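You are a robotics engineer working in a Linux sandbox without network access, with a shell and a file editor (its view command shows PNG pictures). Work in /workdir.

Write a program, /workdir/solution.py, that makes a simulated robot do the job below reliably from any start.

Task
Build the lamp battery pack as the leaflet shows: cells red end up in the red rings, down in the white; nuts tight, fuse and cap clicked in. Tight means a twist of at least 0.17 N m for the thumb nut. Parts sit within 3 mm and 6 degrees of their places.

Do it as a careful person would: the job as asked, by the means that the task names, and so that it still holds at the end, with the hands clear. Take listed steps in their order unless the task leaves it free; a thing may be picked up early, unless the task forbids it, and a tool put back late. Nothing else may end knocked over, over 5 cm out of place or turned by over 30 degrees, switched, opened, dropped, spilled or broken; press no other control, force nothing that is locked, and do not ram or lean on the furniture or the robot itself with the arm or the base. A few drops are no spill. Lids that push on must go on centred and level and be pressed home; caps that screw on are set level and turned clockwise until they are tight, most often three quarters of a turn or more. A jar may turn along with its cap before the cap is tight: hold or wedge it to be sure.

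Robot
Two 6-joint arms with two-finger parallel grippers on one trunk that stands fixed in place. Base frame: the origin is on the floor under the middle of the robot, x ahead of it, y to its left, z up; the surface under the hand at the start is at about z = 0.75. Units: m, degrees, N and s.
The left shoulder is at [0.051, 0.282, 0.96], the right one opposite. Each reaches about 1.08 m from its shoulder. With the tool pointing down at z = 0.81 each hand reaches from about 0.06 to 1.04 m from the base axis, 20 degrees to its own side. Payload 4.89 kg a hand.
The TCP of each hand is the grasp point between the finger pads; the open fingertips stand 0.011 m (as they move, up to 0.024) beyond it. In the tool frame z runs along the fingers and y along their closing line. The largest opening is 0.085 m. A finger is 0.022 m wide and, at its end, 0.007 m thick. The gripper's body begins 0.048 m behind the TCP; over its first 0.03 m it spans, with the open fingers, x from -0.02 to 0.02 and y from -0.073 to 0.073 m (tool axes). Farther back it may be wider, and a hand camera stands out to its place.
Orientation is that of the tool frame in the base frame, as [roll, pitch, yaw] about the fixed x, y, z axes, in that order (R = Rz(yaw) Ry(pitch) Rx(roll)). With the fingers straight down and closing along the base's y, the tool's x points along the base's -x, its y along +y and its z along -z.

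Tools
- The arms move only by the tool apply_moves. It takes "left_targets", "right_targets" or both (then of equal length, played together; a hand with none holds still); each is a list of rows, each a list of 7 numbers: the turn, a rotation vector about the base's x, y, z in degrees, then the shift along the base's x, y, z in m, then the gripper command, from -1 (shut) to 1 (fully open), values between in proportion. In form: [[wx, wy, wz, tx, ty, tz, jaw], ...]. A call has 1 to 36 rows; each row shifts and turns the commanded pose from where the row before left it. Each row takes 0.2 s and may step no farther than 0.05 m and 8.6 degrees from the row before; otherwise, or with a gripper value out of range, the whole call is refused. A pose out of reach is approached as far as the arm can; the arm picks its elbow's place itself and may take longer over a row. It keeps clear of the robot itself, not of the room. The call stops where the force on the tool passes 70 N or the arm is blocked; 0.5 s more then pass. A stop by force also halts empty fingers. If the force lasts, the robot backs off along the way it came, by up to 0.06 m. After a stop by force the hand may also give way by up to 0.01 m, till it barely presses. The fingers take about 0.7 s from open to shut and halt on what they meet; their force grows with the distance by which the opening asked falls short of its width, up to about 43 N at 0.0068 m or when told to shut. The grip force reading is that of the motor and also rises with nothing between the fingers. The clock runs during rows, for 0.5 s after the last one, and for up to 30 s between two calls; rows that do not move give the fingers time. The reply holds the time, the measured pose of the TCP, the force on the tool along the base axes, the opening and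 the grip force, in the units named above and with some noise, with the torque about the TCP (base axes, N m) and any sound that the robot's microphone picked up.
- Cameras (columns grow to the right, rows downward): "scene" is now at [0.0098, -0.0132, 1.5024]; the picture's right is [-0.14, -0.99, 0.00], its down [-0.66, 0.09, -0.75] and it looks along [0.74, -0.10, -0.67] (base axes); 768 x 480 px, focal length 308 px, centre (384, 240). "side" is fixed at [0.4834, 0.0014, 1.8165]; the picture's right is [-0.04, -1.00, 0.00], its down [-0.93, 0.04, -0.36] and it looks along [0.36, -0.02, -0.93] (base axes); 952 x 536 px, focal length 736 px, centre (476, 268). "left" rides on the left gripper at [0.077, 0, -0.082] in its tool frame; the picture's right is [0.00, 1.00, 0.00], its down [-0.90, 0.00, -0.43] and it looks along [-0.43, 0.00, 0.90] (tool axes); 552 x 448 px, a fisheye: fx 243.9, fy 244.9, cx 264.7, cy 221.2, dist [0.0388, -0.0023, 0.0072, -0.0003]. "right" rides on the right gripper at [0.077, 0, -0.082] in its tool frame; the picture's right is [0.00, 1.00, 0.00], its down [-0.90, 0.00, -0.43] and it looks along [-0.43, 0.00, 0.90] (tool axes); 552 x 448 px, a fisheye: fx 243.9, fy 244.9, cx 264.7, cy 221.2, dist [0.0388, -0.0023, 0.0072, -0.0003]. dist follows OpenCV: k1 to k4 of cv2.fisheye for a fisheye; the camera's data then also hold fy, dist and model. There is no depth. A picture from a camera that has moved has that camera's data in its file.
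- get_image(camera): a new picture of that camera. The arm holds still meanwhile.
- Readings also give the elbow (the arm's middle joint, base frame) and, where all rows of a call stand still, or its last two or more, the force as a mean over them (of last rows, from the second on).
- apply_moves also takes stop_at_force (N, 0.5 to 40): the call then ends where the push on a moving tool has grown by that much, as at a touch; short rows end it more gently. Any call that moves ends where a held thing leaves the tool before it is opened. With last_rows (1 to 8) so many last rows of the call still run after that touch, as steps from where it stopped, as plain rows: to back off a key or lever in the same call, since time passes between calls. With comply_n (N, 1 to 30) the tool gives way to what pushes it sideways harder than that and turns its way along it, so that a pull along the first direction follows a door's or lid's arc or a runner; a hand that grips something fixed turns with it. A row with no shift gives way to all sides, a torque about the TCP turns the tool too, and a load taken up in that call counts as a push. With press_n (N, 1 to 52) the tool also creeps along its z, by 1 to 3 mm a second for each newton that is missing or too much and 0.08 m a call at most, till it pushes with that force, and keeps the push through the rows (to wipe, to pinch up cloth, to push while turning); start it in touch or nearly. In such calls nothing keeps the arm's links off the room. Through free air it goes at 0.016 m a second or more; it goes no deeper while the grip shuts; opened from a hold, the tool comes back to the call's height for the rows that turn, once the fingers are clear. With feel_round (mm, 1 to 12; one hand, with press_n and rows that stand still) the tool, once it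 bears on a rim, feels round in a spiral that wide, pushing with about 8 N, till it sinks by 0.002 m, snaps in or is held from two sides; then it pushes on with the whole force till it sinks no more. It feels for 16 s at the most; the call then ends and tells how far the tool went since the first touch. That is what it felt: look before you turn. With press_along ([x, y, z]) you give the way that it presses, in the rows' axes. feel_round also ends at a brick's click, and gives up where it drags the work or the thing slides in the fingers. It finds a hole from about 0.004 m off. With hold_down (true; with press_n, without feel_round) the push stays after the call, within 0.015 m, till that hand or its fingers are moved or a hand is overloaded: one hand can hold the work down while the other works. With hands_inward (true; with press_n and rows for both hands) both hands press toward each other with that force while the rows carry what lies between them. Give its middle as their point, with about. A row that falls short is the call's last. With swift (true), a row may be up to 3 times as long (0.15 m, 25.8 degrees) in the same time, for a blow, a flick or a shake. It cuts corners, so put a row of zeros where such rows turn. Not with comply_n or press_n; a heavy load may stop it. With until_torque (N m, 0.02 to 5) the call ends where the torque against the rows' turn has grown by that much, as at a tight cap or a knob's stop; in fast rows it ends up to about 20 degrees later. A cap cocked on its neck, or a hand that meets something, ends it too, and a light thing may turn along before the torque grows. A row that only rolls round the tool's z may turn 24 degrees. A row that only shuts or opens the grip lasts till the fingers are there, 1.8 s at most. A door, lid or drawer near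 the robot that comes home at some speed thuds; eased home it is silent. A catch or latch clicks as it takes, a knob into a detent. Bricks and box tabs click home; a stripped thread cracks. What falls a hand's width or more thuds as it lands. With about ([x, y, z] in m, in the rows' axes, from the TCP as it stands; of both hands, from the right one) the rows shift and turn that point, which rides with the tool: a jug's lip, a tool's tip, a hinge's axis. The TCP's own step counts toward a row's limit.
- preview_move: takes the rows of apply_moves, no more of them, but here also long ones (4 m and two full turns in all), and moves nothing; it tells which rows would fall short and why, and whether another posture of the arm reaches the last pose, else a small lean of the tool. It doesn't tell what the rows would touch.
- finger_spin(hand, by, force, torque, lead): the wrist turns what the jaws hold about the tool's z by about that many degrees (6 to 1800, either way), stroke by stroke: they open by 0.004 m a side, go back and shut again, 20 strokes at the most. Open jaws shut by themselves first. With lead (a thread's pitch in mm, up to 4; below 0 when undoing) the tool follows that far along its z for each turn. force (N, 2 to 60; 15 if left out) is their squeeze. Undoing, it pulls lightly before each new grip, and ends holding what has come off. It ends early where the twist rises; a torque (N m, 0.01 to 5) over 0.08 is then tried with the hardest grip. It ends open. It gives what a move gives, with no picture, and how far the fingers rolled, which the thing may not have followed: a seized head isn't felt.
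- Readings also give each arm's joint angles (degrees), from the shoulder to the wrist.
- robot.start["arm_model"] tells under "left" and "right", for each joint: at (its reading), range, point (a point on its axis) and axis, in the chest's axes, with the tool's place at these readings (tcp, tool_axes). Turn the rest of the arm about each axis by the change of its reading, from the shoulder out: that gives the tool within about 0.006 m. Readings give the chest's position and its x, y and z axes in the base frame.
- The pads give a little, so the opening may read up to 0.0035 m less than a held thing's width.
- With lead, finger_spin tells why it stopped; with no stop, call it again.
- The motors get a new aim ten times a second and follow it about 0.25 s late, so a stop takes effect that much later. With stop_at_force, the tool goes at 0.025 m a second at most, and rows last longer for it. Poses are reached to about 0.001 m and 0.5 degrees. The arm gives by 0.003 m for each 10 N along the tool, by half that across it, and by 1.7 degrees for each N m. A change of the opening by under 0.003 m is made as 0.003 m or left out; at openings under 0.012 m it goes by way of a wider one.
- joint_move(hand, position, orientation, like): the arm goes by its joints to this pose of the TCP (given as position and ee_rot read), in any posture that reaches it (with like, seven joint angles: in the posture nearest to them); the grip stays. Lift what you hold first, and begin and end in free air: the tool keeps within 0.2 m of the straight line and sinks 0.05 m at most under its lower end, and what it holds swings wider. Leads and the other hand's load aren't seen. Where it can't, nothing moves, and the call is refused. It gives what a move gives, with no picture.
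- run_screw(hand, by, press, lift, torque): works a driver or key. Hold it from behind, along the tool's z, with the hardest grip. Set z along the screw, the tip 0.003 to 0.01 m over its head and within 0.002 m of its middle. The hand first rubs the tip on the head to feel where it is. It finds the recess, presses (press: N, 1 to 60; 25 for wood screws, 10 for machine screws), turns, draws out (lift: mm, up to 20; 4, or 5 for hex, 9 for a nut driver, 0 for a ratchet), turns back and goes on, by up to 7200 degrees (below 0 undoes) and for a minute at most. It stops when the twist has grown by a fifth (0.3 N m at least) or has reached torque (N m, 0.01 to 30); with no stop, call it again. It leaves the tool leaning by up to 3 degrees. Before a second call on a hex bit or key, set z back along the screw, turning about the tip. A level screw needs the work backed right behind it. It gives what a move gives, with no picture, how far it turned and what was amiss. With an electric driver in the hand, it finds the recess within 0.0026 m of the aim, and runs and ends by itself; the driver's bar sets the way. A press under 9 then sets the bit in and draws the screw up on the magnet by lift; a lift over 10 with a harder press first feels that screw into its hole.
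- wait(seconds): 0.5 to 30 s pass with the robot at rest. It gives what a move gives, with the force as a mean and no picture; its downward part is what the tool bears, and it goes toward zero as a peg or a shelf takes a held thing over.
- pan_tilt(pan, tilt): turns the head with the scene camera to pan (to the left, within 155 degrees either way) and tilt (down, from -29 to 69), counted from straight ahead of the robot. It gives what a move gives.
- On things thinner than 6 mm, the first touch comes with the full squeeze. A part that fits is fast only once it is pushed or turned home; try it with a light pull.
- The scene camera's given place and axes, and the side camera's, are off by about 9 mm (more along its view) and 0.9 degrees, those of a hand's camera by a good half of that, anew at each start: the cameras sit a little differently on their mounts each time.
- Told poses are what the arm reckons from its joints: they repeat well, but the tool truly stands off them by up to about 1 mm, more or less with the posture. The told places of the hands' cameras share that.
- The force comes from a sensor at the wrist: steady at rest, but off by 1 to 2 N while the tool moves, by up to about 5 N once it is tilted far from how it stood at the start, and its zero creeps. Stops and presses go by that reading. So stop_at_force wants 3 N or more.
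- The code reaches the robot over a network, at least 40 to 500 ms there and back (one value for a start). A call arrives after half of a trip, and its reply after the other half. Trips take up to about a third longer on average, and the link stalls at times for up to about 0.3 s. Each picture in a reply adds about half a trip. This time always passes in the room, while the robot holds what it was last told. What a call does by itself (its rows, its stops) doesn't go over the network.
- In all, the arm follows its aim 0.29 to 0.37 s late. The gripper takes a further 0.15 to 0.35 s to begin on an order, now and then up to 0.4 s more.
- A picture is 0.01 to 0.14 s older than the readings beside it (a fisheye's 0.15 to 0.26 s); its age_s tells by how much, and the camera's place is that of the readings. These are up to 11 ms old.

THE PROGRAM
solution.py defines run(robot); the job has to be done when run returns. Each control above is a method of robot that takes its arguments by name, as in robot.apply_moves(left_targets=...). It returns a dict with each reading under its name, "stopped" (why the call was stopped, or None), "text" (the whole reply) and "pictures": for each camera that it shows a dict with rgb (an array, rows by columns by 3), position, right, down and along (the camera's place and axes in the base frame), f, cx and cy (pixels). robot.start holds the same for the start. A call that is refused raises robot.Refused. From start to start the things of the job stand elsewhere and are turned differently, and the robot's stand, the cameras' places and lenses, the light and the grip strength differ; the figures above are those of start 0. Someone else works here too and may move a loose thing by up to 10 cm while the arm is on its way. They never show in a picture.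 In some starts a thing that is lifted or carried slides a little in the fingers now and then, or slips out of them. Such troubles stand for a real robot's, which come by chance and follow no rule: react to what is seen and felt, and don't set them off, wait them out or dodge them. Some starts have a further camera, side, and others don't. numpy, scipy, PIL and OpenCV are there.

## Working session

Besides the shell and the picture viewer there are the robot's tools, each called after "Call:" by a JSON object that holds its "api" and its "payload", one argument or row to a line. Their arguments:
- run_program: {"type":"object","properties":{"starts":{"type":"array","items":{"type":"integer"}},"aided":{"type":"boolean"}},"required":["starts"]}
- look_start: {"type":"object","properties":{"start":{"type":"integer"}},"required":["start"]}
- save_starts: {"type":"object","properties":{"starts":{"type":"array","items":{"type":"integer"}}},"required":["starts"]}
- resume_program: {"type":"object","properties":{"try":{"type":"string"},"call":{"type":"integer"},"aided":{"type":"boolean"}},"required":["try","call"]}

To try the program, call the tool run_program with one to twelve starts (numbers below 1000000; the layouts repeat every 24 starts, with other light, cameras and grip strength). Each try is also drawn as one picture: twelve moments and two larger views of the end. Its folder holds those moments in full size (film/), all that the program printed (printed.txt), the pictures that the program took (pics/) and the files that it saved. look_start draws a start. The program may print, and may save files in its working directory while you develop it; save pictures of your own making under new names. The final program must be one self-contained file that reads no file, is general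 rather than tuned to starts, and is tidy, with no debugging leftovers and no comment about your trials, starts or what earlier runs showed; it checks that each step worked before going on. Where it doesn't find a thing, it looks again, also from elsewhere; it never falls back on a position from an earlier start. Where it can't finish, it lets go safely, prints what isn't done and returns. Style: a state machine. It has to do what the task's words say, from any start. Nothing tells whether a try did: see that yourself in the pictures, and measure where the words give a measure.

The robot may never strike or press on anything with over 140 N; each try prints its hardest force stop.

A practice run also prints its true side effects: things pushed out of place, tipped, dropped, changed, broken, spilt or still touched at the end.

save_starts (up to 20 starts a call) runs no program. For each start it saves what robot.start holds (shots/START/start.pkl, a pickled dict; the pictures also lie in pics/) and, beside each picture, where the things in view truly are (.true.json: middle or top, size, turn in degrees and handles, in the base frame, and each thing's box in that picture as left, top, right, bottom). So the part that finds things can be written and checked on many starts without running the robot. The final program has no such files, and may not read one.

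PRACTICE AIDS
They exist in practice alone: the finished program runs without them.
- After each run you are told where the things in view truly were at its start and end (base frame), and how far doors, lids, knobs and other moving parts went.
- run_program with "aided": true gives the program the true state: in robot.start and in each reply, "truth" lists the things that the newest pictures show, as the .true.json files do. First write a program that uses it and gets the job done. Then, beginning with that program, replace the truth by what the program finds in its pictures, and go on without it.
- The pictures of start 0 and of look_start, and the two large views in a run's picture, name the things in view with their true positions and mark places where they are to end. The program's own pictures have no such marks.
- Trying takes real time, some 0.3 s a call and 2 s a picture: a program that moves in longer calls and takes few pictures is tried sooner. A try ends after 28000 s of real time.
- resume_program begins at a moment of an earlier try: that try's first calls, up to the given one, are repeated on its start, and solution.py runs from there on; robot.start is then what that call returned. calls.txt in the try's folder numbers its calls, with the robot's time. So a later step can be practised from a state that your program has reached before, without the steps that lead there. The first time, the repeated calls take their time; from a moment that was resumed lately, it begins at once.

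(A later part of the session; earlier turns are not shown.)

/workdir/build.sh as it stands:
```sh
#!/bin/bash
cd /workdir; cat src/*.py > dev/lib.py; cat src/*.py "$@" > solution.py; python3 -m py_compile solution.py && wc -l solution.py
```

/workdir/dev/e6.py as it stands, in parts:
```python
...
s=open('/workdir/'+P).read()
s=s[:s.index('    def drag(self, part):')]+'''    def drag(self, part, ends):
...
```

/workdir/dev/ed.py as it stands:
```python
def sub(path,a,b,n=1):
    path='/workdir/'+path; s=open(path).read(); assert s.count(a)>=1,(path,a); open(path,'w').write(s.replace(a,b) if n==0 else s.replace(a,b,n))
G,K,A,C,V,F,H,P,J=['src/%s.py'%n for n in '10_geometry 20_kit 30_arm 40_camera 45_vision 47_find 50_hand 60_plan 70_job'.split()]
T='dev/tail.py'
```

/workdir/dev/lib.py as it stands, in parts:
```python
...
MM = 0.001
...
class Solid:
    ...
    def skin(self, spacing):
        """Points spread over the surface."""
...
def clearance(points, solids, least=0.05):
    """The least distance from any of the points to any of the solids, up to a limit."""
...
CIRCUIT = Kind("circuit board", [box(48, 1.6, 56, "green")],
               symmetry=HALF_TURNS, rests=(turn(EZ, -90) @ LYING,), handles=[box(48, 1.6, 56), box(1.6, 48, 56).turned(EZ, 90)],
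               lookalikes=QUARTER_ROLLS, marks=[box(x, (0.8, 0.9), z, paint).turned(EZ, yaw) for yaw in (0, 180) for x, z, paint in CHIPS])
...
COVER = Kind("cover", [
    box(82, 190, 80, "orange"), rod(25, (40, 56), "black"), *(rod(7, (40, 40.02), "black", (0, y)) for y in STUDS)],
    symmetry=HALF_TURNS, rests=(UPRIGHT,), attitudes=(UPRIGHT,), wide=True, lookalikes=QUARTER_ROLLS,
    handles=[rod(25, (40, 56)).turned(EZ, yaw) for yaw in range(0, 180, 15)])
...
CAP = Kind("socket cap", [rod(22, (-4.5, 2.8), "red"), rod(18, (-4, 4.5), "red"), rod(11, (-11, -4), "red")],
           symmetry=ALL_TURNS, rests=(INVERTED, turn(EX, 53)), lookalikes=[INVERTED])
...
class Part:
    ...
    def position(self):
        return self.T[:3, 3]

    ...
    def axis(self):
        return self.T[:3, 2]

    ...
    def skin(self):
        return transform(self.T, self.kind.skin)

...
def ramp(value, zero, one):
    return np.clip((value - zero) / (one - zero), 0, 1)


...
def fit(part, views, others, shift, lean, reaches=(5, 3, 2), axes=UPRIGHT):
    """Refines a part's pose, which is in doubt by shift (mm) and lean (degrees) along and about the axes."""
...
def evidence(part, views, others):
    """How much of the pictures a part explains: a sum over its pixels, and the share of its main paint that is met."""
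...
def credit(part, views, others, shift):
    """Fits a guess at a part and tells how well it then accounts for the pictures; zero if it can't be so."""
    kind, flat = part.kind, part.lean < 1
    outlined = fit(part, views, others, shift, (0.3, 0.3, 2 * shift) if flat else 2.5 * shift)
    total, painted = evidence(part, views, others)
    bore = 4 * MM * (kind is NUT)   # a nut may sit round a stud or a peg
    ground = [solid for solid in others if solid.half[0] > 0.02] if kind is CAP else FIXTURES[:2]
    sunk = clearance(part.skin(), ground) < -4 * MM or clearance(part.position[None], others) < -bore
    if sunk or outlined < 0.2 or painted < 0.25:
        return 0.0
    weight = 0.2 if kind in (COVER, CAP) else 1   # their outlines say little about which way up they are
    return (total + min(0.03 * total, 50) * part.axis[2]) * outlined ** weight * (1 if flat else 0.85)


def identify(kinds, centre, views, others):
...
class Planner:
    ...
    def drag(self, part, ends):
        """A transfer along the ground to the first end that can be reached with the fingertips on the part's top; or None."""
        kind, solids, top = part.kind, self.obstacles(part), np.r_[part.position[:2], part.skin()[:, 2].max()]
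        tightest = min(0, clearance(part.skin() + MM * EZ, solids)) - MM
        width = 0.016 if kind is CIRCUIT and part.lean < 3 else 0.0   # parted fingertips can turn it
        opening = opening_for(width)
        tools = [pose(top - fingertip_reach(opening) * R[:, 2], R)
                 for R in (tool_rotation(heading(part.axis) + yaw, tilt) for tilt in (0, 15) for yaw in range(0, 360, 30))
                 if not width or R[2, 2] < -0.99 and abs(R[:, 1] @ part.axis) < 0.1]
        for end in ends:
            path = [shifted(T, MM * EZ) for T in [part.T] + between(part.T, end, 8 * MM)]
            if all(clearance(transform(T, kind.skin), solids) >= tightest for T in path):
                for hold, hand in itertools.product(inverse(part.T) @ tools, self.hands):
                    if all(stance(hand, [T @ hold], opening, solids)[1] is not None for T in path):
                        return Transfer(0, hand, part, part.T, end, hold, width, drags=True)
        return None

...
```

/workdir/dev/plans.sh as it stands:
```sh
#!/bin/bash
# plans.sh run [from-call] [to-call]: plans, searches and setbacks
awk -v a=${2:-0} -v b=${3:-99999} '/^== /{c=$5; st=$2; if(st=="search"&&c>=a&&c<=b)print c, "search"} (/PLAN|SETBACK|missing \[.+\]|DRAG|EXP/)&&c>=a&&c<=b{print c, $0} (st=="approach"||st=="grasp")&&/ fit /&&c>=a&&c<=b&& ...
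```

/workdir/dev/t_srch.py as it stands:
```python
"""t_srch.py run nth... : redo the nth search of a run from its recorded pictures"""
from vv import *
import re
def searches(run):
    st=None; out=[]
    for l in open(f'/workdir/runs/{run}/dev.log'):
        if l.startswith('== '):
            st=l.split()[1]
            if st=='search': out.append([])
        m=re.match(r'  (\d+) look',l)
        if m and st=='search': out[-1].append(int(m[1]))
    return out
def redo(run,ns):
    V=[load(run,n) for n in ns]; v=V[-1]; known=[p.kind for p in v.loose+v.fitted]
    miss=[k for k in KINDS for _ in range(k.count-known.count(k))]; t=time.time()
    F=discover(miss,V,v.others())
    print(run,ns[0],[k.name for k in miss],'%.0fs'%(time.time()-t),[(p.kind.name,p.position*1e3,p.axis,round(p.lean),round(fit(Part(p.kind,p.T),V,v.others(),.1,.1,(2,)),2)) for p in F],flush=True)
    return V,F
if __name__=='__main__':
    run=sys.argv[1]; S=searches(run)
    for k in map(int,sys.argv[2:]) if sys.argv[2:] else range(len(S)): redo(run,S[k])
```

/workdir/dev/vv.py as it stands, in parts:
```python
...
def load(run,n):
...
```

```bash
cd /workdir/dev && python3 - <<'E'
from ed import *
sub(F,'''    if sunk or outlined < 0.2 or painted < 0.25:
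''','''    headlong = kind is CIRCUIT and part.axis[2] < -0.9   # it stands only in a slot, the right way up
    if sunk or headlong or outlined < 0.2 or painted < 0.25:
''')
sub(P,'''        width = 0.016 if kind is CIRCUIT''','''        if tightest < -3.5 * MM:   # it is set in something
            return None
        width = 0.016 if kind is CIRCUIT''')
E
cd .. && ./build.sh dev/tail.py && dev/plans.sh 017_start2 380 | head -50; tail -5 runs/017_start2/printed.txt
```

```text
2018 solution.py
406 PLAN contact plate left [-89 -220 -12] -> [-0 -0. 48. ] seat cost 0 tilts [7, 7] camera 90 hold [-0. -2 26]
429 PLAN cover right [131. -312 13] -> [-0 -0. 26. ] seat cost 1 tilts [15, 15] camera -105 hold [-0 -3 67]
439 EXP drop cover [130 -313. 48]
439 !! SETBACK the cover has left the right hand
444 search
454 PLAN cover right [130 -312 13] -> [-0 -0. 26. ] seat cost 1 tilts [15, 15] camera -120 hold [-1 -3 67]
475 PLAN thumb nut right [-14 -250 -19] -> [0. -59 78] seat cost 2 tilts [0, 0] camera -165 hold [0. 0. 19]
508 PLAN thumb nut right [-87 -386 -19] -> [-0. 59 78] seat cost 2 tilts [15, 15] camera -150 hold [-5 0. 20]
552 PLAN socket cap left [-92 359 -6] -> [-0 0 87. ] seat cost 5 tilts [0, 0] camera 165 hold [0. 0. 20]
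563 EXP drop socket cap [-79 341 120]
563 !! SETBACK the socket cap has left the left hand
569 search
579 PLAN socket cap left [-48 238 -18] -> [-0 0 87. ] seat cost 5 tilts [8, 8] camera 165 hold [7 0. 21]
820 search
830 PLAN socket cap left [6 -6. 89] -> [2 -0 86] seat cost 6 tilts [8, 8] camera 165 hold [6 0. 21]
Setback in carry: the fuse has left the right hand
Setback in carry: the fuse has left the right hand
Setback in carry: the cover has left the right hand
Setback in carry: the socket cap has left the left hand
Not done: socket cap
```

```bash
cd /workdir && awk '/^== choose at call 579/{p=1} p' runs/017_start2/dev.log | head -75 | cut -c1-190 | sed 's/  */ /g'
```

```text
== choose at call 579 t1651
 PLAN socket cap left [-48.4 238.3 -18.1] -> [-0.4 0.2 87. ] seat cost 5.3 tilts [8, 8] camera 165 hold [ 7.6 0. 21.5]
== approach at call 579 t1651
 580 t1661 l rows34 [-39.7 238.3 58.5] F [-0.2 -0.3 1.2] w32.3 
 581 look
 582 t1666 l rows18 [-41.1 237.9 48.5] F [ 0.2 -0.2 1.3] w32.3 
 583 look
 fit socket cap met 0.88 [-47.6 238.7 -18.6] moved [ 0.8 0.4 -0.5] [-0.1 -0. -0. ] err [-1.4 -0.3 -4.8] truetilt 180 yaw 125.0
 fit socket cap met 0.88 [-47.6 238.7 -18.6] moved [ 0.8 0.4 -0.5] [-1.4 -0.1 -0. ] err [-1.4 -0.4 -4.8] truetilt 180 yaw 125.0
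 fit socket cap met 0.87 [-47.6 238.7 -18.8] moved [ 0. 0. -0.2] [-2.8 -2.7 0.1] err [-1.2 -0.5 -5. ] truetilt 180 yaw 125.0
 fit socket cap met 0.92 [-47.6 238.8 -18.8] moved [-0.1 0.1 -0.2] [-0. -0.5 0. ] err [-1.4 -0.2 -5. ] truetilt 180 yaw 125.0
== grasp at call 583 t1666
 584 t1667 l rows2 [-40.2 239.3 48.1] F [-0.1 -0.1 0.3] w32.3 
 585 t1670 l rows12 {'sf': 5} [-40.2 238.9 2.6] F [0.1 0.5 0.9] w32.3 
 586 look
 fit socket cap met 0.66 [-49. 238.4 -17.4] moved [-1.4 -0.3 1.2] [ 0.4 -1.6 0. ] err [-2.7 -0.5 -3.6] truetilt 180 yaw 125.0
 fit socket cap met 0.77 [-47.6 238.6 -18.5] moved [ 0. -0.1 0. ] [-0. -0.1 0. ] err [-1.3 -0.4 -4.8] truetilt 180 yaw 125.0
 587 t1672 l rows1 [-40.2 238.9 2.6] F [0.3 0.5 1.2] w21.6 
 588 t1674 l rows6 [-39.9 238.9 37.8] F [0.7 0.1 0. ] w21.6 
== carry at call 588 t1674
 589 look
 track socket cap met 0.58 [-47.7 238.7 17.3] moved [-0.5 -0.2 0.6] [-0. -0.4 -0. ] err [-1.5 -0.3 -4. ] truetilt 180 yaw 124.0
 590 t1680 l rows23 [ 6.9 -1.2 138.4] F [ 0.4 0.3 -0.2] w21.6 
== insert at call 590 t1680
 591 look
 track socket cap met 0.50 [ -0.6 0.7 118. ] moved [-0.2 -0. 0.6] [-0. -0.2 -0. ] err [-0.4 0.7 -4.3] truetilt 179 yaw 110.0
 fit cover met 0.99 [ 0.2 0.6 25.5] moved [ 0.2 0.6 -0.5] [-0. -0. -0.1] err [ 0.2 0.6 -0.5] truetilt 0 yaw -90.0
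 592 t1681 l rows2 [ 8. -1.2 138.3] F [0.7 0.3 0.2] w21.6 h31.3 
 593 t1683 l rows5 {'sf': 5} [ 7.5 -1.2 119.7] F [-0.1 0.7 0.9] w21.6 h12.7 
 594 look
 track socket cap met 0.50 [ 0.5 0.4 99.6] moved [ 0. -0.2 1. ] [-0.1 -0.1 0. ] err [ 0.7 0.4 -3.7] truetilt 180 yaw 110.0
 fit cover met 1.00 [ 0.1 0.7 25.6] moved [ 0.1 0.7 -0.4] [-0. -0. -0.1] err [ 0.1 0.7 -0.4] truetilt 0 yaw -90.0
 595 t1684 l rows2 [ 7.4 -1.2 117.8] F [0.3 0.2 0.4] w21.6 h11.1 
 596 t1687 l rows10 {'sf': 5} [ 7.9 -1.5 110.5] F [-0.2 0.4 1.2] w21.6 h3.8 ['TOUCH 9']
 597 t1689 l rows6 {'press_n': 18} [ 8. -1.5 110.4] F [-2.6 2.1 18.7] w21.6 h3.7 
 598 t1691 l rows6 {'press_n': 32} [ 8. -1.7 110.2] F [-1.7 2.6 30.9] w21.6 h3.5 
 599 t1693 l rows6 {'press_n': 50} [ 8. -2.2 106.7] F [-3.7 0. 49.9] w21.6 h-0.0 
 600 t1695 l rows6 {'press_n': 2} [ 7.6 -1.8 107. ] F [-0.2 -1.7 3.2] w21.6 h0.3 
== release at call 600 t1695
 601 t1696 l rows1 [ 7.5 -1.7 106. ] F [0.7 0.4 0.7] w32.0 
 602 t1698 l rows5 [ 7.1 -1.5 136.4] F [ 0.5 -0.3 -0.7] w32.0 
== verify at call 602 t1698
 603 look
 fit cover met 0.98 [ 0.2 0.5 25.7] moved [ 0.2 0.5 -0.3] [-0. -0. -0.1] err [ 0.2 0.5 -0.3] truetilt 0 yaw -90.0
 fit socket cap met 0.68 [-0.3 0.2 88.9] moved [-0.5 -0.3 -0.3] [ 0.8 -1.2 0. ] err [ 1. 0.2 -5.3] truetilt 180 yaw 112.0
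== choose at call 603 t1698
== press at call 603 t1698
 604 t1700 l rows9 [ 0.3 0.7 145. ] F [ 0.9 -0.3 0. ] w0.0 
 605 look
 fit cover met 0.98 [ 0.2 0.3 25.6] moved [ 0.2 0.3 -0.4] [-0. -0. -0.1] err [ 0.2 0.3 -0.4] truetilt 0 yaw -90.0
 606 t1702 l rows2 [ 0. 0.3 129.9] F [ 0. 0.4 -0.3] w0.0 
 607 t1704 l rows9 {'sf': 5} [ 0.2 0.4 123.5] F [-0.5 0.5 1. ] w0.0 ['TOUCH 6']
 608 t1706 l rows6 {'press_n': 18} [ 0.2 0.4 123.3] F [-1.6 1. 17.8] w0.0 
 609 t1708 l rows6 {'press_n': 32} [ 0.2 0.3 123.2] F [-4. 1.8 32.7] w0.0 
 610 t1710 l rows6 {'press_n': 50} [ 0.3 0.3 123.1] F [-7.4 3.3 49.2] w0.0 
 611 t1711 l rows6 {'press_n': 2} [ 0.7 0.2 123.4] F [-0.1 0. 2.7] w0.0 
 612 t1713 l rows6 [ 0.5 0. 157. ] F [-0.2 0.1 -0.3] w0.0 
== verify at call 612 t1713
 613 look
 fit cover met 0.97 [ 0.2 0.5 25.6] moved [ 0.2 0.5 -0.4] [-0. 0. -0.1] err [ 0.2 0.5 -0.4] truetilt 0 yaw -90.0
 fit socket cap met 0.88 [-0.9 0.7 90.3] moved [-1.1 0.3 1.2] [-0.5 -0.3 0. ] err [-0.6 0.7 -3.9] truetilt 180 yaw 112.0
== choose at call 613 t1713
== press at call 613 t1713
 614 t1716 l rows8 [ -0.6 0.8 146.2] F [-0.1 0.8 0.2] w0.0 
 615 look
 fit cover met 0.97 [ 0.3 0.4 25.8] moved [ 0.3 0.4 -0.2] [-0. 0. -0.1] err [ 0.3 0.4 -0.2] truetilt 0 yaw -90.0
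 616 t1718 l rows3 [ 0.4 0.3 130. ] F [-0.2 0.1 0.3] w0.0 
 617 t1719 l rows9 {'sf': 5} [ 0.6 0.2 123.7] F [-0.4 0.7 1.5] w0.0 ['TOUCH 6']
 618 t1721 l rows6 {'press_n': 18} [ 0.5 0.2 123.5] F [-1. 1.1 16.4] w0.0 
 619 t1723 l rows6 {'press_n': 32} [ 0.5 0.2 123.4] F [-3.7 2.1 31.7] w0.0 
 620 t1725 l rows6 {'press_n': 50} [ 0.6 0.1 123.2] F [-7.1 4. 49.5] w0.0 
 621 t1727 l rows6 {'press_n': 2} [ 1. 0. 123.6] F [0.2 0.4 2.9] w0.0 
 622 t1729 l rows6 [ 1.1 0.1 158.1] F [-0.2 0.2 -0.3] w0.0 
== verify at call 622 t1729
 623 look
```

```bash
cd /workdir/dev && export OMP_NUM_THREADS=1 OPENBLAS_NUM_THREADS=1 && awk '/^== search at call 569/{p=1} /^== choose at call 579/{p=0} p' ../runs/017_start2/dev.log | grep look; python3 vv.py 017_start2 cap 581 583 586 603 613 615
```

```text
  571 look
  573 look
  575 look
  577 look
  579 look
```

View /tmp/vv.png

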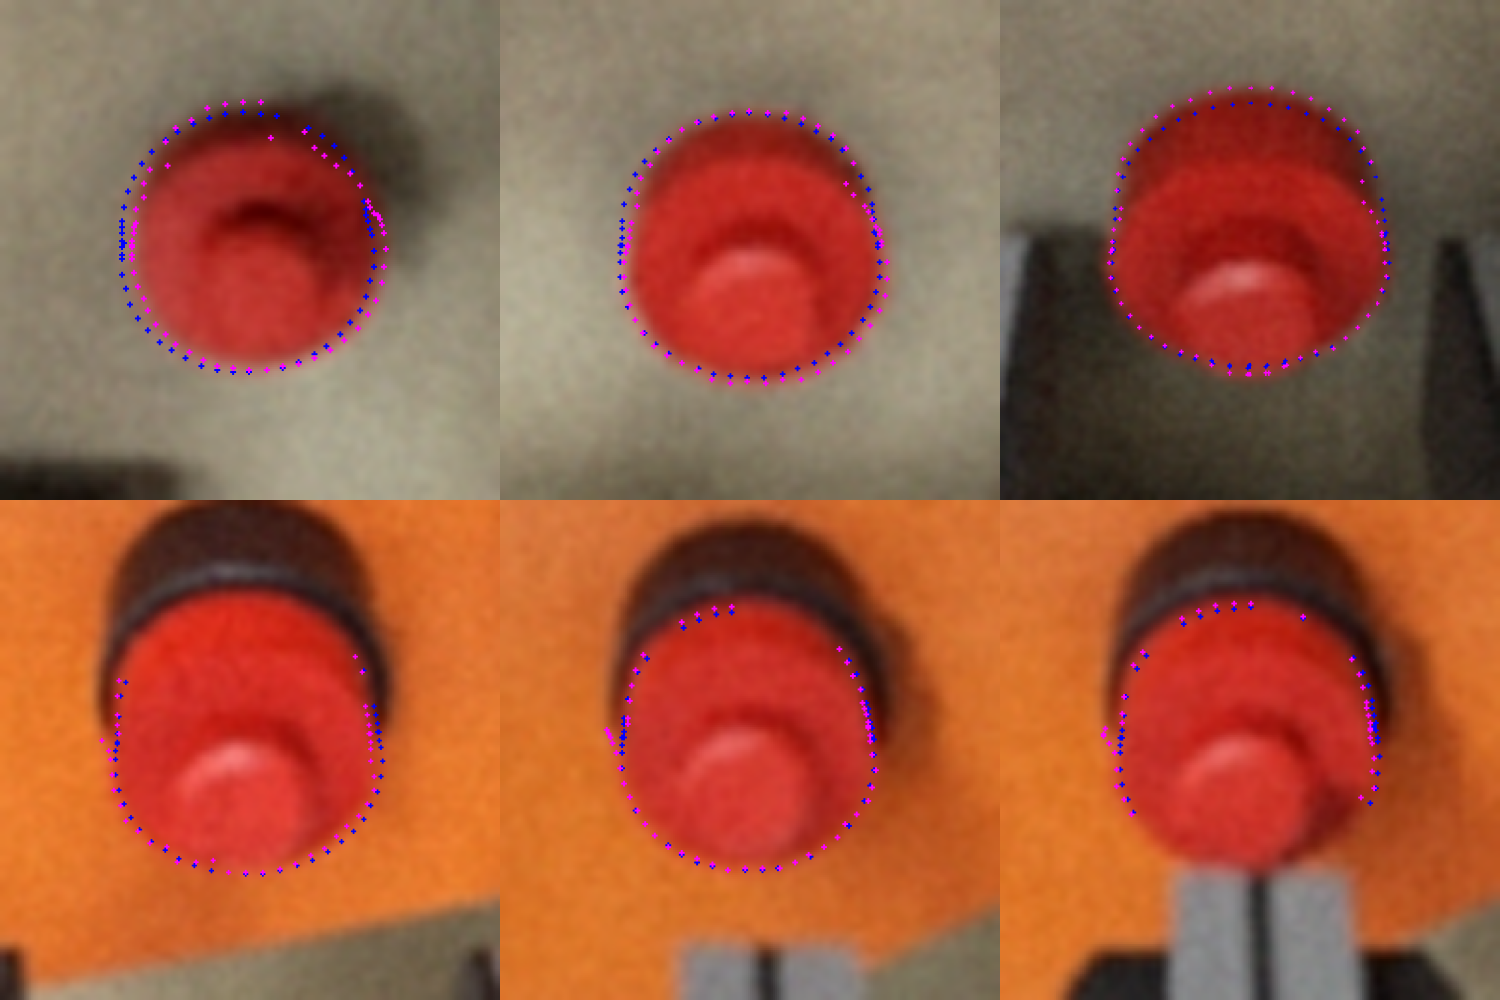

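```bash
cd /workdir/dev && export OMP_NUM_THREADS=1 OPENBLAS_NUM_THREADS=1 && python3 - <<'E'
from ed import *
sub(F,'''    sunk = clearance(part.skin(), ground) < -4 * MM or clearance(part.position[None], others) < -bore
    headlong = kind is CIRCUIT and part.axis[2] < -0.9   # it stands only in a slot, the right way up
    if sunk or headlong or outlined < 0.2 or painted < 0.25:
        return 0.0
    weight = 0.2 if kind in (COVER, CAP) else 1   # their outlines say little about which way up they are
    return (total + min(0.03 * total, 50) * part.axis[2]) * outlined ** weight * (1 if flat else 0.85)
''','''    headlong = kind is CIRCUIT and part.axis[2] < -0.9   # it stands only in a slot, the right way up
    if headlong or clearance(part.position[None], others) < -bore or outlined < 0.2 or painted < 0.25:
        return 0.0
    unsunk = ramp(clearance(part.skin(), ground), -6 * MM, -1.5 * MM)
    weight = 0.2 if kind in (COVER, CAP) else 1   # their outlines say little about which way up they are
    return (total + min(0.03 * total, 50) * part.axis[2]) * outlined ** weight * unsunk * (1 if flat else 0.85)
''')
E
cd .. && ./build.sh dev/tail.py; cd dev; cat > t_cr.py <<'E'
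"""t_cr.py run call : redo the search that begins at this call, with the credits"""
from t_srch import *
import lib
_cr=lib.credit
def cr(part,views,others,shift):
    was=part.position; c=_cr(part,views,others,shift)
    print('  ',part.kind.name,was*1e3,'->',part.position*1e3,part.axis,round(c),np.round(evidence(part,views,others),2),round(fit(Part(part.kind,part.T),views,others,.1,.1,(2,)),2))
    return c
lib.credit=cr
run=sys.argv[1]; S=[s for s in searches(run) if s and s[0]>int(sys.argv[2])][0]; print(S); V,F=redo(run,S)
E
python3 t_cr.py 017_start2 569 | sed 's/  */ /g'; cd ..; dev/plans.sh 017_start8 200 | head -30
```

```text
2018 solution.py
[571, 573, 575, 577, 579]
 socket cap [-48.05 238.3 -21.57] -> [-48.41 238.24 -19.95] [ 0. -0. -1.] 1201 [1270.42 0.9 ] 0.88
 socket cap [-48.05 238.3 -19.87] -> [-48.43 238.27 -18.07] [-0. 0. 1.] 828 [1268.95 0.83] 0.88
 socket cap [-47.61 238.12 -17.63] -> [-47.99 238.03 -16.59] [ 0.36 -0.31 0.88] 734 [1240.96 0.92] 0.86
 socket cap [-48.18 238.69 -19.13] -> [-48.5 238.51 -20.19] [-0.24 0.19 -0.95] 999 [1265.03 0.93] 0.83
 socket cap [-48.41 238.25 -18.25] -> [-48.43 238.27 -18.05] [-0. 0. 1.] 832 [1269.55 0.83] 0.87
017_start2 571 ['socket cap'] 4s [('socket cap', array([-48.41, 238.25, -19.95]), array([ 0., -0., -1.]), 0, np.float64(0.88))]
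214 PLAN cell left [73 336. 11. ] -> [21. -35 12] seat cost 0 tilts [16, 15] camera 90 hold [3 0. -36]
235 PLAN circuit board left [-90. 200 6] -> [0 80 11] seat cost 0 tilts [15, 15] camera -180 hold [-18 0. 39]
245 EXP drop circuit board [-13 106 127]
245 !! SETBACK the circuit board has left the left hand
251 search
261 PLAN circuit board left [-13 136 -25] -> [-159. 136 -25] DRAG cost 0 tilts [0, 0] camera -180 hold [0 -24 -0. ]
272 search
283 PLAN circuit board left [-13 134 -26] -> [-159. 134 -26] DRAG cost 0 tilts [0, 0] camera 180 hold [0 -24 -0]
294 search
294 missing [circuit board]
305 search
305 missing [circuit board]
349 PLAN circuit board left [-12 137 -26] -> [-159. 137 -26] DRAG cost 0 tilts [0, 0] camera 180 hold [0 -24 -0]
361 search
372 PLAN circuit board left [-13 135 -25] -> [-159. 135 -25] DRAG cost 0 tilts [0, 0] camera -180 hold [0 25. -0]
382 search
393 PLAN circuit board left [-15 135 -26] -> [-159. 135 -26] DRAG cost 0 tilts [0, 0] camera 180 hold [0 -24 -0]
404 search
415 PLAN circuit board left [-15 135 -25] -> [-159. 135 -25] DRAG cost 0 tilts [0, 0] camera -180 hold [-0. -24 -0]
425 search
425 missing [circuit board]
436 search
436 missing [circuit board]
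479 missing [circuit board]
479 search
479 missing [circuit board]
526 missing [circuit board]
526 search
526 missing [circuit board]
573 missing [circuit board]
```

```bash
cd /workdir && awk '/^== choose at call 261/{p=1} /^== search at call 305/{p=0} p' runs/017_start8/dev.log | grep -v "look$" | head -36 | cut -c1-200 | sed 's/  */ /g'; cd dev; export OMP_NUM_THREADS=1 OPENBLAS_NUM_THREADS=1; python3 vv.py 017_start8 raw 263 265 $(awk '/^== search at call 294/{p=1} p&&/look/{print $1}' ../runs/017_start8/dev.log | head -4)
```

```text
== choose at call 261 t575
 PLAN circuit board left [-13.3 136.3 -25.7] -> [-159. 136.3 -25.7] DRAG cost 0.0 tilts [0, 0] camera -180 hold [ 0.1 -24.6 -0. ]
== approach at call 261 t575
 262 t587 l rows36 [-13.5 137.1 163.3] F [ 0.6 -1.5 0.4] w25.5 
 263 t590 l rows8 [-13.3 137.1 54.6] F [ 0.3 -0.8 0.9] w25.5 
 265 t594 l rows18 [-13. 135.3 43.5] F [-0.4 -1.1 0.5] w25.5 
 fit circuit board met 0.50 [-13.8 136. -25.8] moved [-0.5 -0.3 -0. ] [ 0.2 -0.1 0.1] err [-0.8 0. -0.8] truetilt 90 yaw 0.0
 fit circuit board met 0.46 [-13.9 136. -26.3] moved [-0.6 -0.3 -0.6] [-0.1 -3. 0.2] err [-0.9 -0. -1.3] truetilt 90 yaw 0.0
 fit circuit board met 0.50 [-14.7 136.1 -24.7] moved [-0.8 0.1 1.6] [ 0.8 2.2 -1.1] err [-1.7 0.1 0.3] truetilt 90 yaw 0.0
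 fit circuit board met 0.98 [-13.8 136.1 -25.8] moved [ 0. 0.1 -0. ] [ 0.1 -0. -0.2] err [-0.8 0.1 -0.8] truetilt 90 yaw 0.0
== drag at call 266 t594
 267 t596 l rows2 [-14.2 136.6 43.8] F [ 0.2 -1. 0.9] w25.5 
 268 t601 l rows25 {'sf': 3} [-14.1 136.3 0.1] F [ 0.4 -0.5 1.1] w25.5 ['TOUCH 25']
 269 t609 l rows36 {'press_n': 4} [-85.5 135.1 -1.4] F [ 3.3 -1.9 4.3] w25.5 
 270 t617 l rows36 {'press_n': 4} [-157.7 135.3 -1.6] F [ 2.9 -1.2 3.6] w25.5 
 271 t618 l rows1 {'press_n': 4} [-159.6 134.7 -1.6] F [ 2.4 -0.7 2.6] w25.5 
 272 t620 l rows6 [-160.4 134.7 37.6] F [-0.3 -0.8 0.3] w25.5 
== choose at call 272 t620
== search at call 272 t620
 273 t623 l rows12 [-185.8 146.5 129.7] F [ 0.9 -0.4 0.8] w25.5 
 274 t629 l rows24 [-158.3 136.2 164.7] F [ 0.3 -0.2 0.7] w85.3 
 276 t632 l rows14 [-170.5 167.4 161. ] F [0.5 0. 0.5] w85.3 
 278 t636 l rows14 [-159.5 136.3 163.7] F [ 0.1 -0.5 0.5] w85.3 
 280 t640 l rows14 [-189.6 125. 161.4] F [ 0.3 -0.9 1.2] w85.3 
 282 t644 l rows14 [-159.5 136.4 163.7] F [-0.7 -1.3 0.7] w85.3 
 missing []
== choose at call 283 t644
 PLAN circuit board left [-13.7 134.8 -26.2] -> [-159. 134.8 -26.2] DRAG cost 0.0 tilts [0, 0] camera 180 hold [ 0.1 -24.7 -0.1]
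== approach at call 283 t644
 284 t659 l rows36 [-13.5 134.7 164.3] F [-0.3 -1.6 1. ] w26.0 
 285 t661 l rows8 [-13.4 134.5 53.9] F [ 0.2 -0.4 1.1] w26.0 
 287 t666 l rows18 [-13.5 134.8 43.5] F [0.5 0.1 1.3] w26.0 
 fit circuit board met 0.51 [-14. 136.4 -25.4] moved [-0.3 1.6 0.8] [ 0.1 -0.2 0.3] err [-1. 0.4 -0.4] truetilt 90 yaw -1.0
 fit circuit board met 0.54 [-14.7 136.3 -25.1] moved [-1. 1.5 1.1] [-0.1 -3.4 -0.2] err [-1.7 0.3 -0.1] truetilt 90 yaw -1.0
 fit circuit board met 0.52 [-14.2 136.1 -25.6] moved [ 0.5 -0.2 -0.5] [ 0.7 -1.2 0.9] err [-1.2 0.1 -0.6] truetilt 90 yaw -1.0
 fit circuit board met 0.97 [-14. 136.5 -25.4] moved [0. 0.1 0.1] [ 0.2 -0.1 -0.1] err [-1. 0.5 -0.4] truetilt 90 yaw -1.0Traceback (most recent call last):
  File "/workdir/dev/vv.py", line 21, in <module>
    v=load(run,int(n))
  File "/workdir/dev/vv.py", line 5, in load
    d=pickle.load(open(f'/workdir/runs/{run}/v{n:04d}.pkl','rb')); S=d['snap']; link=OffLink(); H={s:Hand(link,s) for s in SIDES}
                  ~~~~^^^^^^^^^^^^^^^^^^^^^^^^^^^^^^^^^^^^^^^^^^
FileNotFoundError: [Errno 2] No such file or directory: '/workdir/runs/017_start8/v0263.pkl'
```

View /tmp/vv.png

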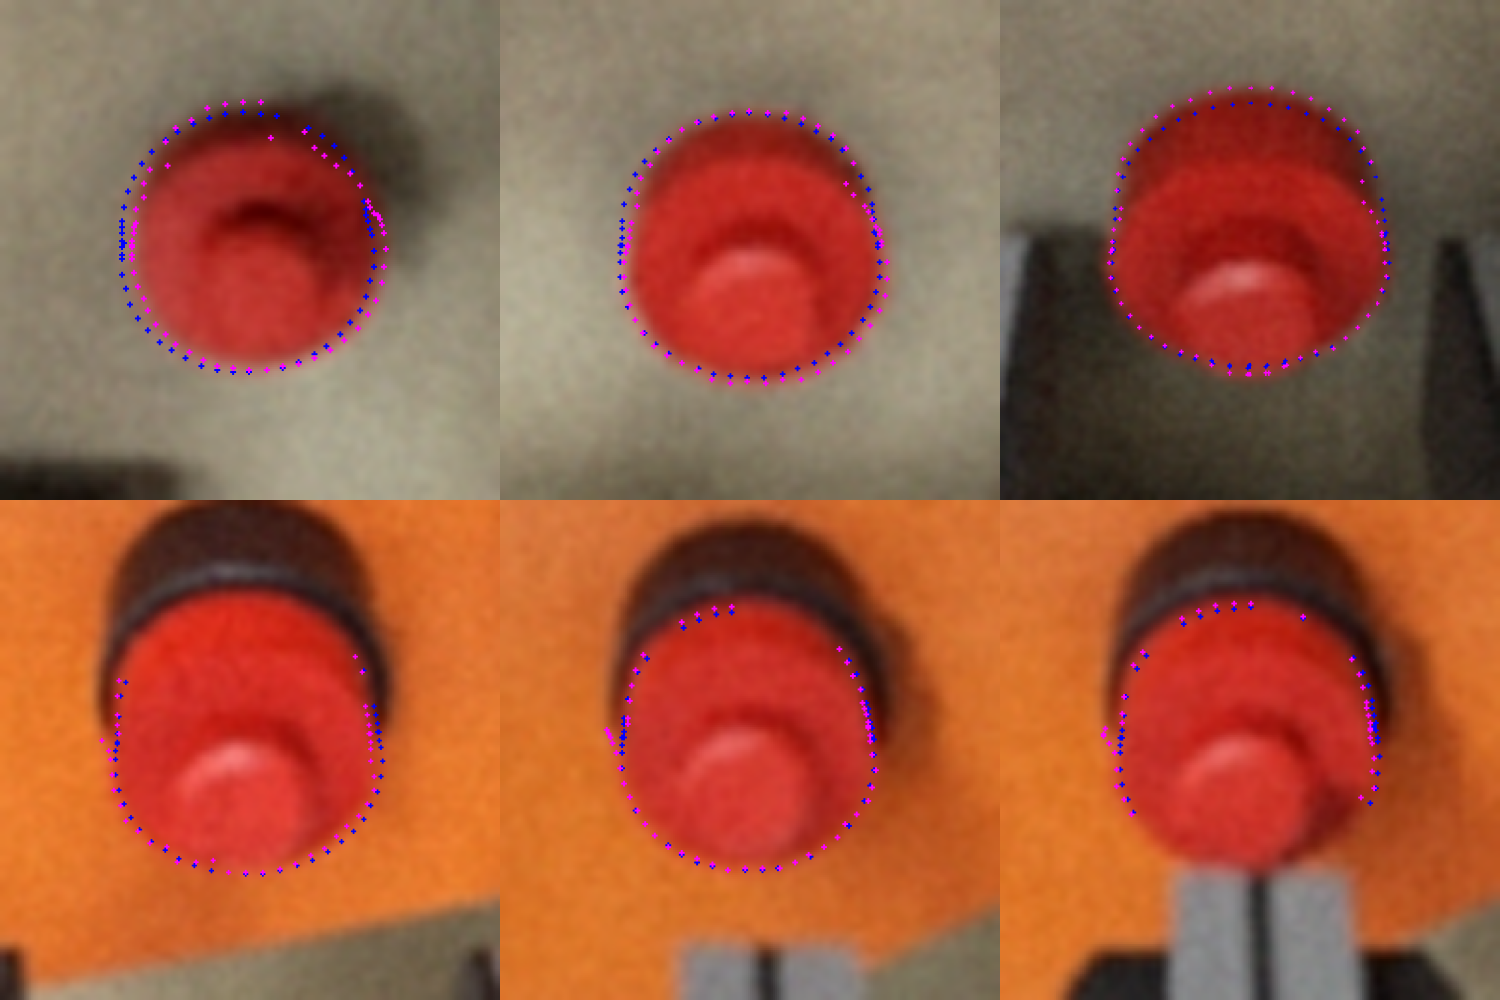

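```bash
cd /workdir && for s in 4 5 6 13 23 10 12 3 21 2 15; do echo "-- $s"; awk '/PLAN circuit.*DRAG/{print $0} /^== drag/{p=1;next} /^== /{p=0} p&&/press_n|sf/' runs/017_start$s/dev.log | head -9 | cut -c1-120 | sed 's/  */ /g'; done
```

```text
-- 4
-- 5
-- 6
 828 t2094 r rows29 {'sf': 3} [ 9.6 6.3 123.5] F [ 0.9 -0.2 0. ] w0.0 ['TOUCH 25']
 829 t2102 r rows36 {'press_n': 4} [-61.8 6. 100.9] F [0.3 0.1 0. ] w0.0 
 830 t2104 r rows5 {'press_n': 4} [-71.7 5.5 92. ] F [ 0.5 0.7 -0.2] w0.0 
-- 13
-- 23
-- 10
 PLAN circuit board left [-90.2 202.1 5.2] -> [-90.2 152.1 5.2] DRAG cost 0.0 tilts [0, 0] camera 78 hold [ -0.2 
 241 t543 l rows36 {'sf': 3} [-88.3 201.1 57. ] F [ 0. -0.8 1.2] w24.8 ['TOUCH 25']
 242 t549 l rows25 {'press_n': 4} [-91.5 150.9 34.9] F [-0.8 -0.5 0.2] w24.8 
 PLAN circuit board left [-89.4 197.3 4.9] -> [-89.4 147.3 4.9] DRAG cost 0.0 tilts [0, 0] camera -83 hold [ -0.1 
 260 t596 l rows36 {'sf': 3} [-89.3 197.9 56.9] F [-1. -0.7 0.9] w25.8 ['TOUCH 25']
 261 t602 l rows26 {'press_n': 4} [-89.1 148.4 31.5] F [-0.6 -0.3 -0.1] w25.8 
 PLAN circuit board left [-89.4 197.7 4.6] -> [-89.4 147.7 4.6] DRAG cost 0.0 tilts [0, 0] camera -85 hold [ -0.1 
 279 t654 l rows36 {'sf': 3} [-89.1 197.5 56.8] F [-1. -0.6 0.6] w25.5 ['TOUCH 25']
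 280 t660 l rows25 {'press_n': 4} [-89.6 147.8 30.1] F [-1.1 -0.7 0.7] w25.5 
-- 12
 PLAN circuit board right [ 4.3 78.8 15.1] -> [-65. 118.8 15.1] DRAG cost 0.0 tilts [0, 0] camera 176 hold [-31. 
 343 t834 r rows36 {'sf': 3} [ 5.1 77.3 74.8] F [0. 0. 1.] w0.0 ['TOUCH 25']
 344 t842 r rows36 {'press_n': 4} [-55.9 113.2 30.3] F [ 0.5 0.5 -0.4] w0.0 
 345 t843 r rows5 {'press_n': 4} [-65.2 117.7 21.7] F [0.2 0.8 0. ] w0.0 
 PLAN circuit board right [ 8.1 79.6 15.8] -> [-61.2 119.6 15.8] DRAG cost 0.0 tilts [0, 0] camera 2 hold [ 38.2 -1.
 368 t914 r rows36 {'sf': 3} [ 7. 78.4 75.4] F [0.5 0.1 0.6] w0.0 ['TOUCH 26']
 369 t922 r rows36 {'press_n': 4} [-54.4 114. 29. ] F [ 0.9 -0.3 0.1] w0.0 
 370 t924 r rows4 {'press_n': 4} [-61.3 118.7 21.6] F [ 0.8 0.2 -0.6] w0.0 
 PLAN circuit board right [ 2.2 80. 17.6] -> [-67.1 120. 17.6] DRAG cost 0.0 tilts [0, 0] camera -4 hold [ 32.2 2
-- 3
 PLAN circuit board left [-90. 201.4 4.9] -> [-90. 151.4 4.9] DRAG cost 0.0 tilts [0, 0] camera 90 hold [ 0. 
 324 t733 l rows36 {'sf': 3} [-89.4 201.3 57.2] F [1.7 0.1 0.2] w26.0 ['TOUCH 25']
 325 t739 l rows25 {'press_n': 4} [-90.2 151.2 28.5] F [ 1.6 0.3 -0.9] w26.0 
 PLAN circuit board left [-90.1 201.1 5.3] -> [-90.1 151.1 5.3] DRAG cost 0.0 tilts [0, 0] camera 72 hold [ 0.1 
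 343 t785 l rows36 {'sf': 3} [-89.4 200.5 57.3] F [2.2 0.2 0.4] w25.6 ['TOUCH 24']
 344 t791 l rows25 {'press_n': 4} [-89.4 150.4 30.9] F [ 2. 0.8 -0.3] w25.6 
 PLAN circuit board left [-89.7 201. 5.1] -> [-89.7 151. 5.1] DRAG cost 0.0 tilts [0, 0] camera 82 hold [ 0. 
 363 t841 l rows36 {'sf': 3} [-89.6 199.6 57.3] F [1.9 0.4 0.8] w25.6 ['TOUCH 23']
 364 t846 l rows25 {'press_n': 4} [-89.2 152.2 30.7] F [ 1.7 0.3 -0.1] w25.6 
-- 21
-- 2
-- 15
```

```bash
cd /workdir && for s in 4 5 6 13 23 21 2; do echo "-- $s"; dev/plans.sh 017_start$s | grep circuit | cut -c1-125; done; echo; grep -l "== drag" runs/*/dev.log; awk '/PLAN circuit.*DRAG/{print $0} /^== drag/{p=1;next} /^== /{p=0} p&&/press_n|sf/' runs/016_start0/dev.log | head -9 | cut -c1-120 | sed 's/  */ /g'
```

```text
-- 4
239 PLAN circuit board left [-90 201 5] -> [0 79 11] seat cost 0 tilts [15, 15] camera 180 hold [-18 0. 39]
249 EXP drop circuit board [-88 201 40]
249 !! SETBACK the circuit board has left the left hand
265 PLAN circuit board left [-89 201 5] -> [0 79 11] seat cost 0 tilts [23, 22] camera 180 hold [-19 0. 30]
-- 5
236 PLAN circuit board left [-90 201 5] -> [0 79 11] seat cost 0 tilts [15, 15] camera -180 hold [-18 0. 39]
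-- 6
237 PLAN circuit board left [-90 201 5] -> [0 80 11] seat cost 0 tilts [15, 15] camera 180 hold [-18 0. 39]
247 EXP drop circuit board [-10 101 128]
247 !! SETBACK the circuit board has left the left hand
253 missing [circuit board]
263 missing [circuit board]
307 PLAN circuit board right [-58 96 -9] -> [-159. -23 -25] rest cost 12 tilts [16, 30] camera -180 hold [0. 20 9. ]
324 PLAN circuit board left [-158 -23 -25] -> [0 80 11] seat cost 5 tilts [45, 45] camera -90 hold [0. 12 25]
-- 13
234 PLAN circuit board left [-90 200 5] -> [0 80 12] seat cost 0 tilts [15, 15] camera -180 hold [-18 0. 39]
244 EXP drop circuit board [-91 200 39]
244 !! SETBACK the circuit board has left the left hand
260 PLAN circuit board left [-95 200. 9] -> [0 80 12] seat cost 0 tilts [33, 23] camera -180 hold [-19 0. 30]
-- 23
287 PLAN circuit board right [-90. 201 5] -> [-0 80 12. ] seat cost 0 tilts [15, 15] camera 180 hold [-18 0. 39]
-- 21
-- 2
231 PLAN circuit board left [-90. 200 5] -> [0 79 11] seat cost 0 tilts [15, 15] camera 180 hold [-18 0. 39]
241 EXP drop circuit board [-91 200 57]
241 !! SETBACK the circuit board has left the left hand
258 PLAN circuit board left [-87 199 10] -> [0 79 11] seat cost 0 tilts [11, 23] camera 180 hold [-19 0. 30]

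runs/016_start0/dev.log
runs/017_start10/dev.log
runs/017_start12/dev.log
runs/017_start3/dev.log
runs/017_start6/dev.log
runs/017_start8/dev.log
 137 t346 l rows26 {'sf': 3} [-255.1 92. -12.2] F [-0.6 0. 0.9] w0.0 ['stops so far: 1, the hardest at 70 N', '
 138 t352 l rows25 {'press_n': 4} [-304.6 91.3 -12.3] F [ 2. -1. 4.] w0.0 ['stops so far: 1, the hardest at 70 N']
```

```bash
cd /workdir && dev/plans.sh 017_start12 300 | cut -c1-135 | head -40; echo; dev/plans.sh 017_start6 330 | cut -c1-135 | head -50
```

```text
302 search
315 PLAN circuit board left [6. 79 14] -> [-0 79 11] seat cost 5 tilts [55, 53] camera 90 hold [-0. -10 25]
322 !! SETBACK the fingers met something on their way down to the circuit board
324 search
337 PLAN circuit board right [4 78 15] -> [-65. 118 15] DRAG cost 0 tilts [0, 0] camera 176 hold [-31. 2 51]
346 search
359 PLAN circuit board right [8 79 15] -> [-61 119 15] DRAG cost 0 tilts [0, 0] camera 2 hold [38 -1 -47]
371 search
384 PLAN circuit board right [2 80. 17] -> [-67 120. 17] DRAG cost 0 tilts [0, 0] camera -4 hold [32 2 -51. ]
395 search
395 missing [circuit board]
408 search
408 missing [circuit board]
452 PLAN circuit board right [6 80. 15] -> [-0 79 11] seat cost 6 tilts [6, 53] camera 0 hold [29 0. 45]
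456 !! SETBACK the circuit board is not between the fingers
460 search
471 PLAN circuit board right [6 80 14] -> [-0 79 11] seat cost 5 tilts [1, 45] camera 0 hold [23 0. 45. ]
492 PLAN cover right [86 -255. 13] -> [-295 108 2. ] rest cost 1 tilts [0, 0] camera -150 hold [0. 0. 65]
509 PLAN fuse left [-182 354 -33] -> [-240. 268 -35. ] rest cost 9 tilts [0, 0] camera 135 hold [0. 22 0. ]
528 PLAN fuse right [-239 268 -35] -> [-1. -79 7] seat cost 7 tilts [60, 30] camera -90 hold [-0. -19 19]
562 PLAN contact plate right [-89 -220 -12] -> [-0. -0 47] seat cost 0 tilts [1, 0] camera -90 hold [0. 3. 25]
573 EXP drop contact plate [-7 -50 100]
573 !! SETBACK the contact plate has left the right hand
580 search
580 missing [contact plate]
590 search
590 missing [contact plate]
636 missing [contact plate]
636 search
636 missing [contact plate]
682 missing [contact plate]
682 search
682 missing [contact plate]
728 missing [contact plate]

350 PLAN fuse right [-158 103 -23] -> [-240. 56 -35. ] rest cost 9 tilts [0, 0] camera -90 hold [-0. -22 0. ]
371 PLAN fuse right [-240. 57. -35] -> [0 -80. 7] seat cost 6 tilts [60, 30] camera -90 hold [-0. -19 19]
403 PLAN contact plate right [-89 -220 -13] -> [-0 0 48. ] seat cost 0 tilts [0, 0] camera -90 hold [0. 3. 25]
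414 EXP drop contact plate [-89 -220 98]
414 !! SETBACK the contact plate has left the right hand
420 search
430 PLAN contact plate right [-89 -220 -13] -> [-0 0 48. ] seat cost 0 tilts [8, 7] camera -90 hold [0. 4 27]
451 PLAN cover right [71 -270 13] -> [-0 0 26. ] seat cost 1 tilts [0, 0] camera 180 hold [0. 0. 65]
472 PLAN thumb nut right [-294 -77 -32. ] -> [-0 -59 78] seat cost 2 tilts [0, 0] camera -165 hold [0. 0. 18]
481 EXP drop thumb nut [-293 -78 2]
481 !! SETBACK the thumb nut has left the right hand
487 search
498 PLAN thumb nut right [-293 -79 -32] -> [-0 -59 78] seat cost 2 tilts [2, 0] camera -165 hold [0. 0. -19]
530 PLAN thumb nut right [-11 -326 -20] -> [0 60. 78] seat cost 2 tilts [0, 0] camera -165 hold [0. 0. 19]
572 PLAN socket cap left [-90 359 -7. ] -> [-0 1. 86] seat cost 6 tilts [8, 8] camera 150 hold [6 0. 21]
583 EXP drop socket cap [-78 345. 120]
583 !! SETBACK the socket cap has left the left hand
589 search
599 PLAN socket cap left [-76. 311 -17] -> [-0 1. 86] seat cost 6 tilts [8, 8] camera 150 hold [6 0. 21]
812 search
822 PLAN socket cap right [9 5 88. ] -> [-70 5 88. ] DRAG cost 0 tilts [0, 0] camera -160 hold [0. 0 -34]
831 search
841 PLAN socket cap right [-98 -148 -13] -> [0 1. 86] seat cost 7 tilts [47, 7] camera -165 hold [7 0. 22]
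```

```bash
cd /workdir/dev && export OMP_NUM_THREADS=1 OPENBLAS_NUM_THREADS=1 && python3 t_cr.py 017_start12 580 | sed 's/  */ /g'; python3 - <<'E'
from vv import *
v=load('017_start12',586); print([t for t in v.truth if 'plate' in t['name']])
E
python3 vv.py 017_start12 raw 582 584 586 588 590
```

```text
[582, 584, 586, 588, 590]
 contact plate [-51.75 -13.92 -5.8 ] -> [-52.85 -17.29 3.18] [-0. 0.01 1. ] 0 [-696.71 0.8 ] 0.18
 contact plate [-58.34 -14.84 -1.03] -> [-60.74 -15.58 6.22] [0.99 0.08 0.09] 0 [-284.62 0.82] 0.15
 contact plate [-14.35 -54.78 31.53] -> [-14.2 -54.86 31.88] [-0. -0. 1.] 0 [-2746.31 0.78] 0.06
 contact plate [-12.28 -58.68 36.23] -> [-11.94 -59.44 35.76] [-0.39 0.83 0.39] 0 [-456.89 0.81] 0.09
 contact plate [223.47 33.37 1.61] -> [228.67 37.97 0.64] [-0. -0. 1.] 0 [53.83 0.77] 0.33
 contact plate [218.96 32.17 1.89] -> [226.69 32.51 -6.21] [ 0.68 -0.3 0.67] 0 [88.41 0.84] 0.7
 contact plate [-13.76 -53.65 40.83] -> [-13.3 -53.09 37.2 ] [ 0. -0. 1.] 0 [-3160.51 0.72] 0.05
 contact plate [-12.03 -54.34 42.71] -> [-12.05 -54.39 40.81] [-0.8 -0.29 0.53] 0 [-2622.63 0.76] 0.11
 contact plate [-4.21 -6.43 38.86] -> [-4.02 -5.7 31.43] [-0. -0. 1.] 0 [-3193.57 0.53] 0.18
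 contact plate [-9.9 -6.72 43.08] -> [-9.22 -5.92 39.27] [0.94 0.13 0.32] 0 [-1660.94 0.53] 0.1
 contact plate [-10. -45.15 17.99] -> [-10.41 -44.37 17.51] [ 0. -0. 1.] 0 [-2254.96 0.71] 0.05
 contact plate [ -9.97 -55.74 22.29] -> [ -9.58 -56.59 23.36] [-0.25 0.84 0.49] 0 [-757.36 0.75] 0.05
017_start12 582 ['contact plate'] 7s []
[{'name': 'contact plate', 'centre': [0.788, -0.127, 0.795], 'size': [0.138, 0.066, 0.015], 'yaw': 90.0, 'tilt': 64, 'foot_top_z': [0.762, 0.828]}]
```

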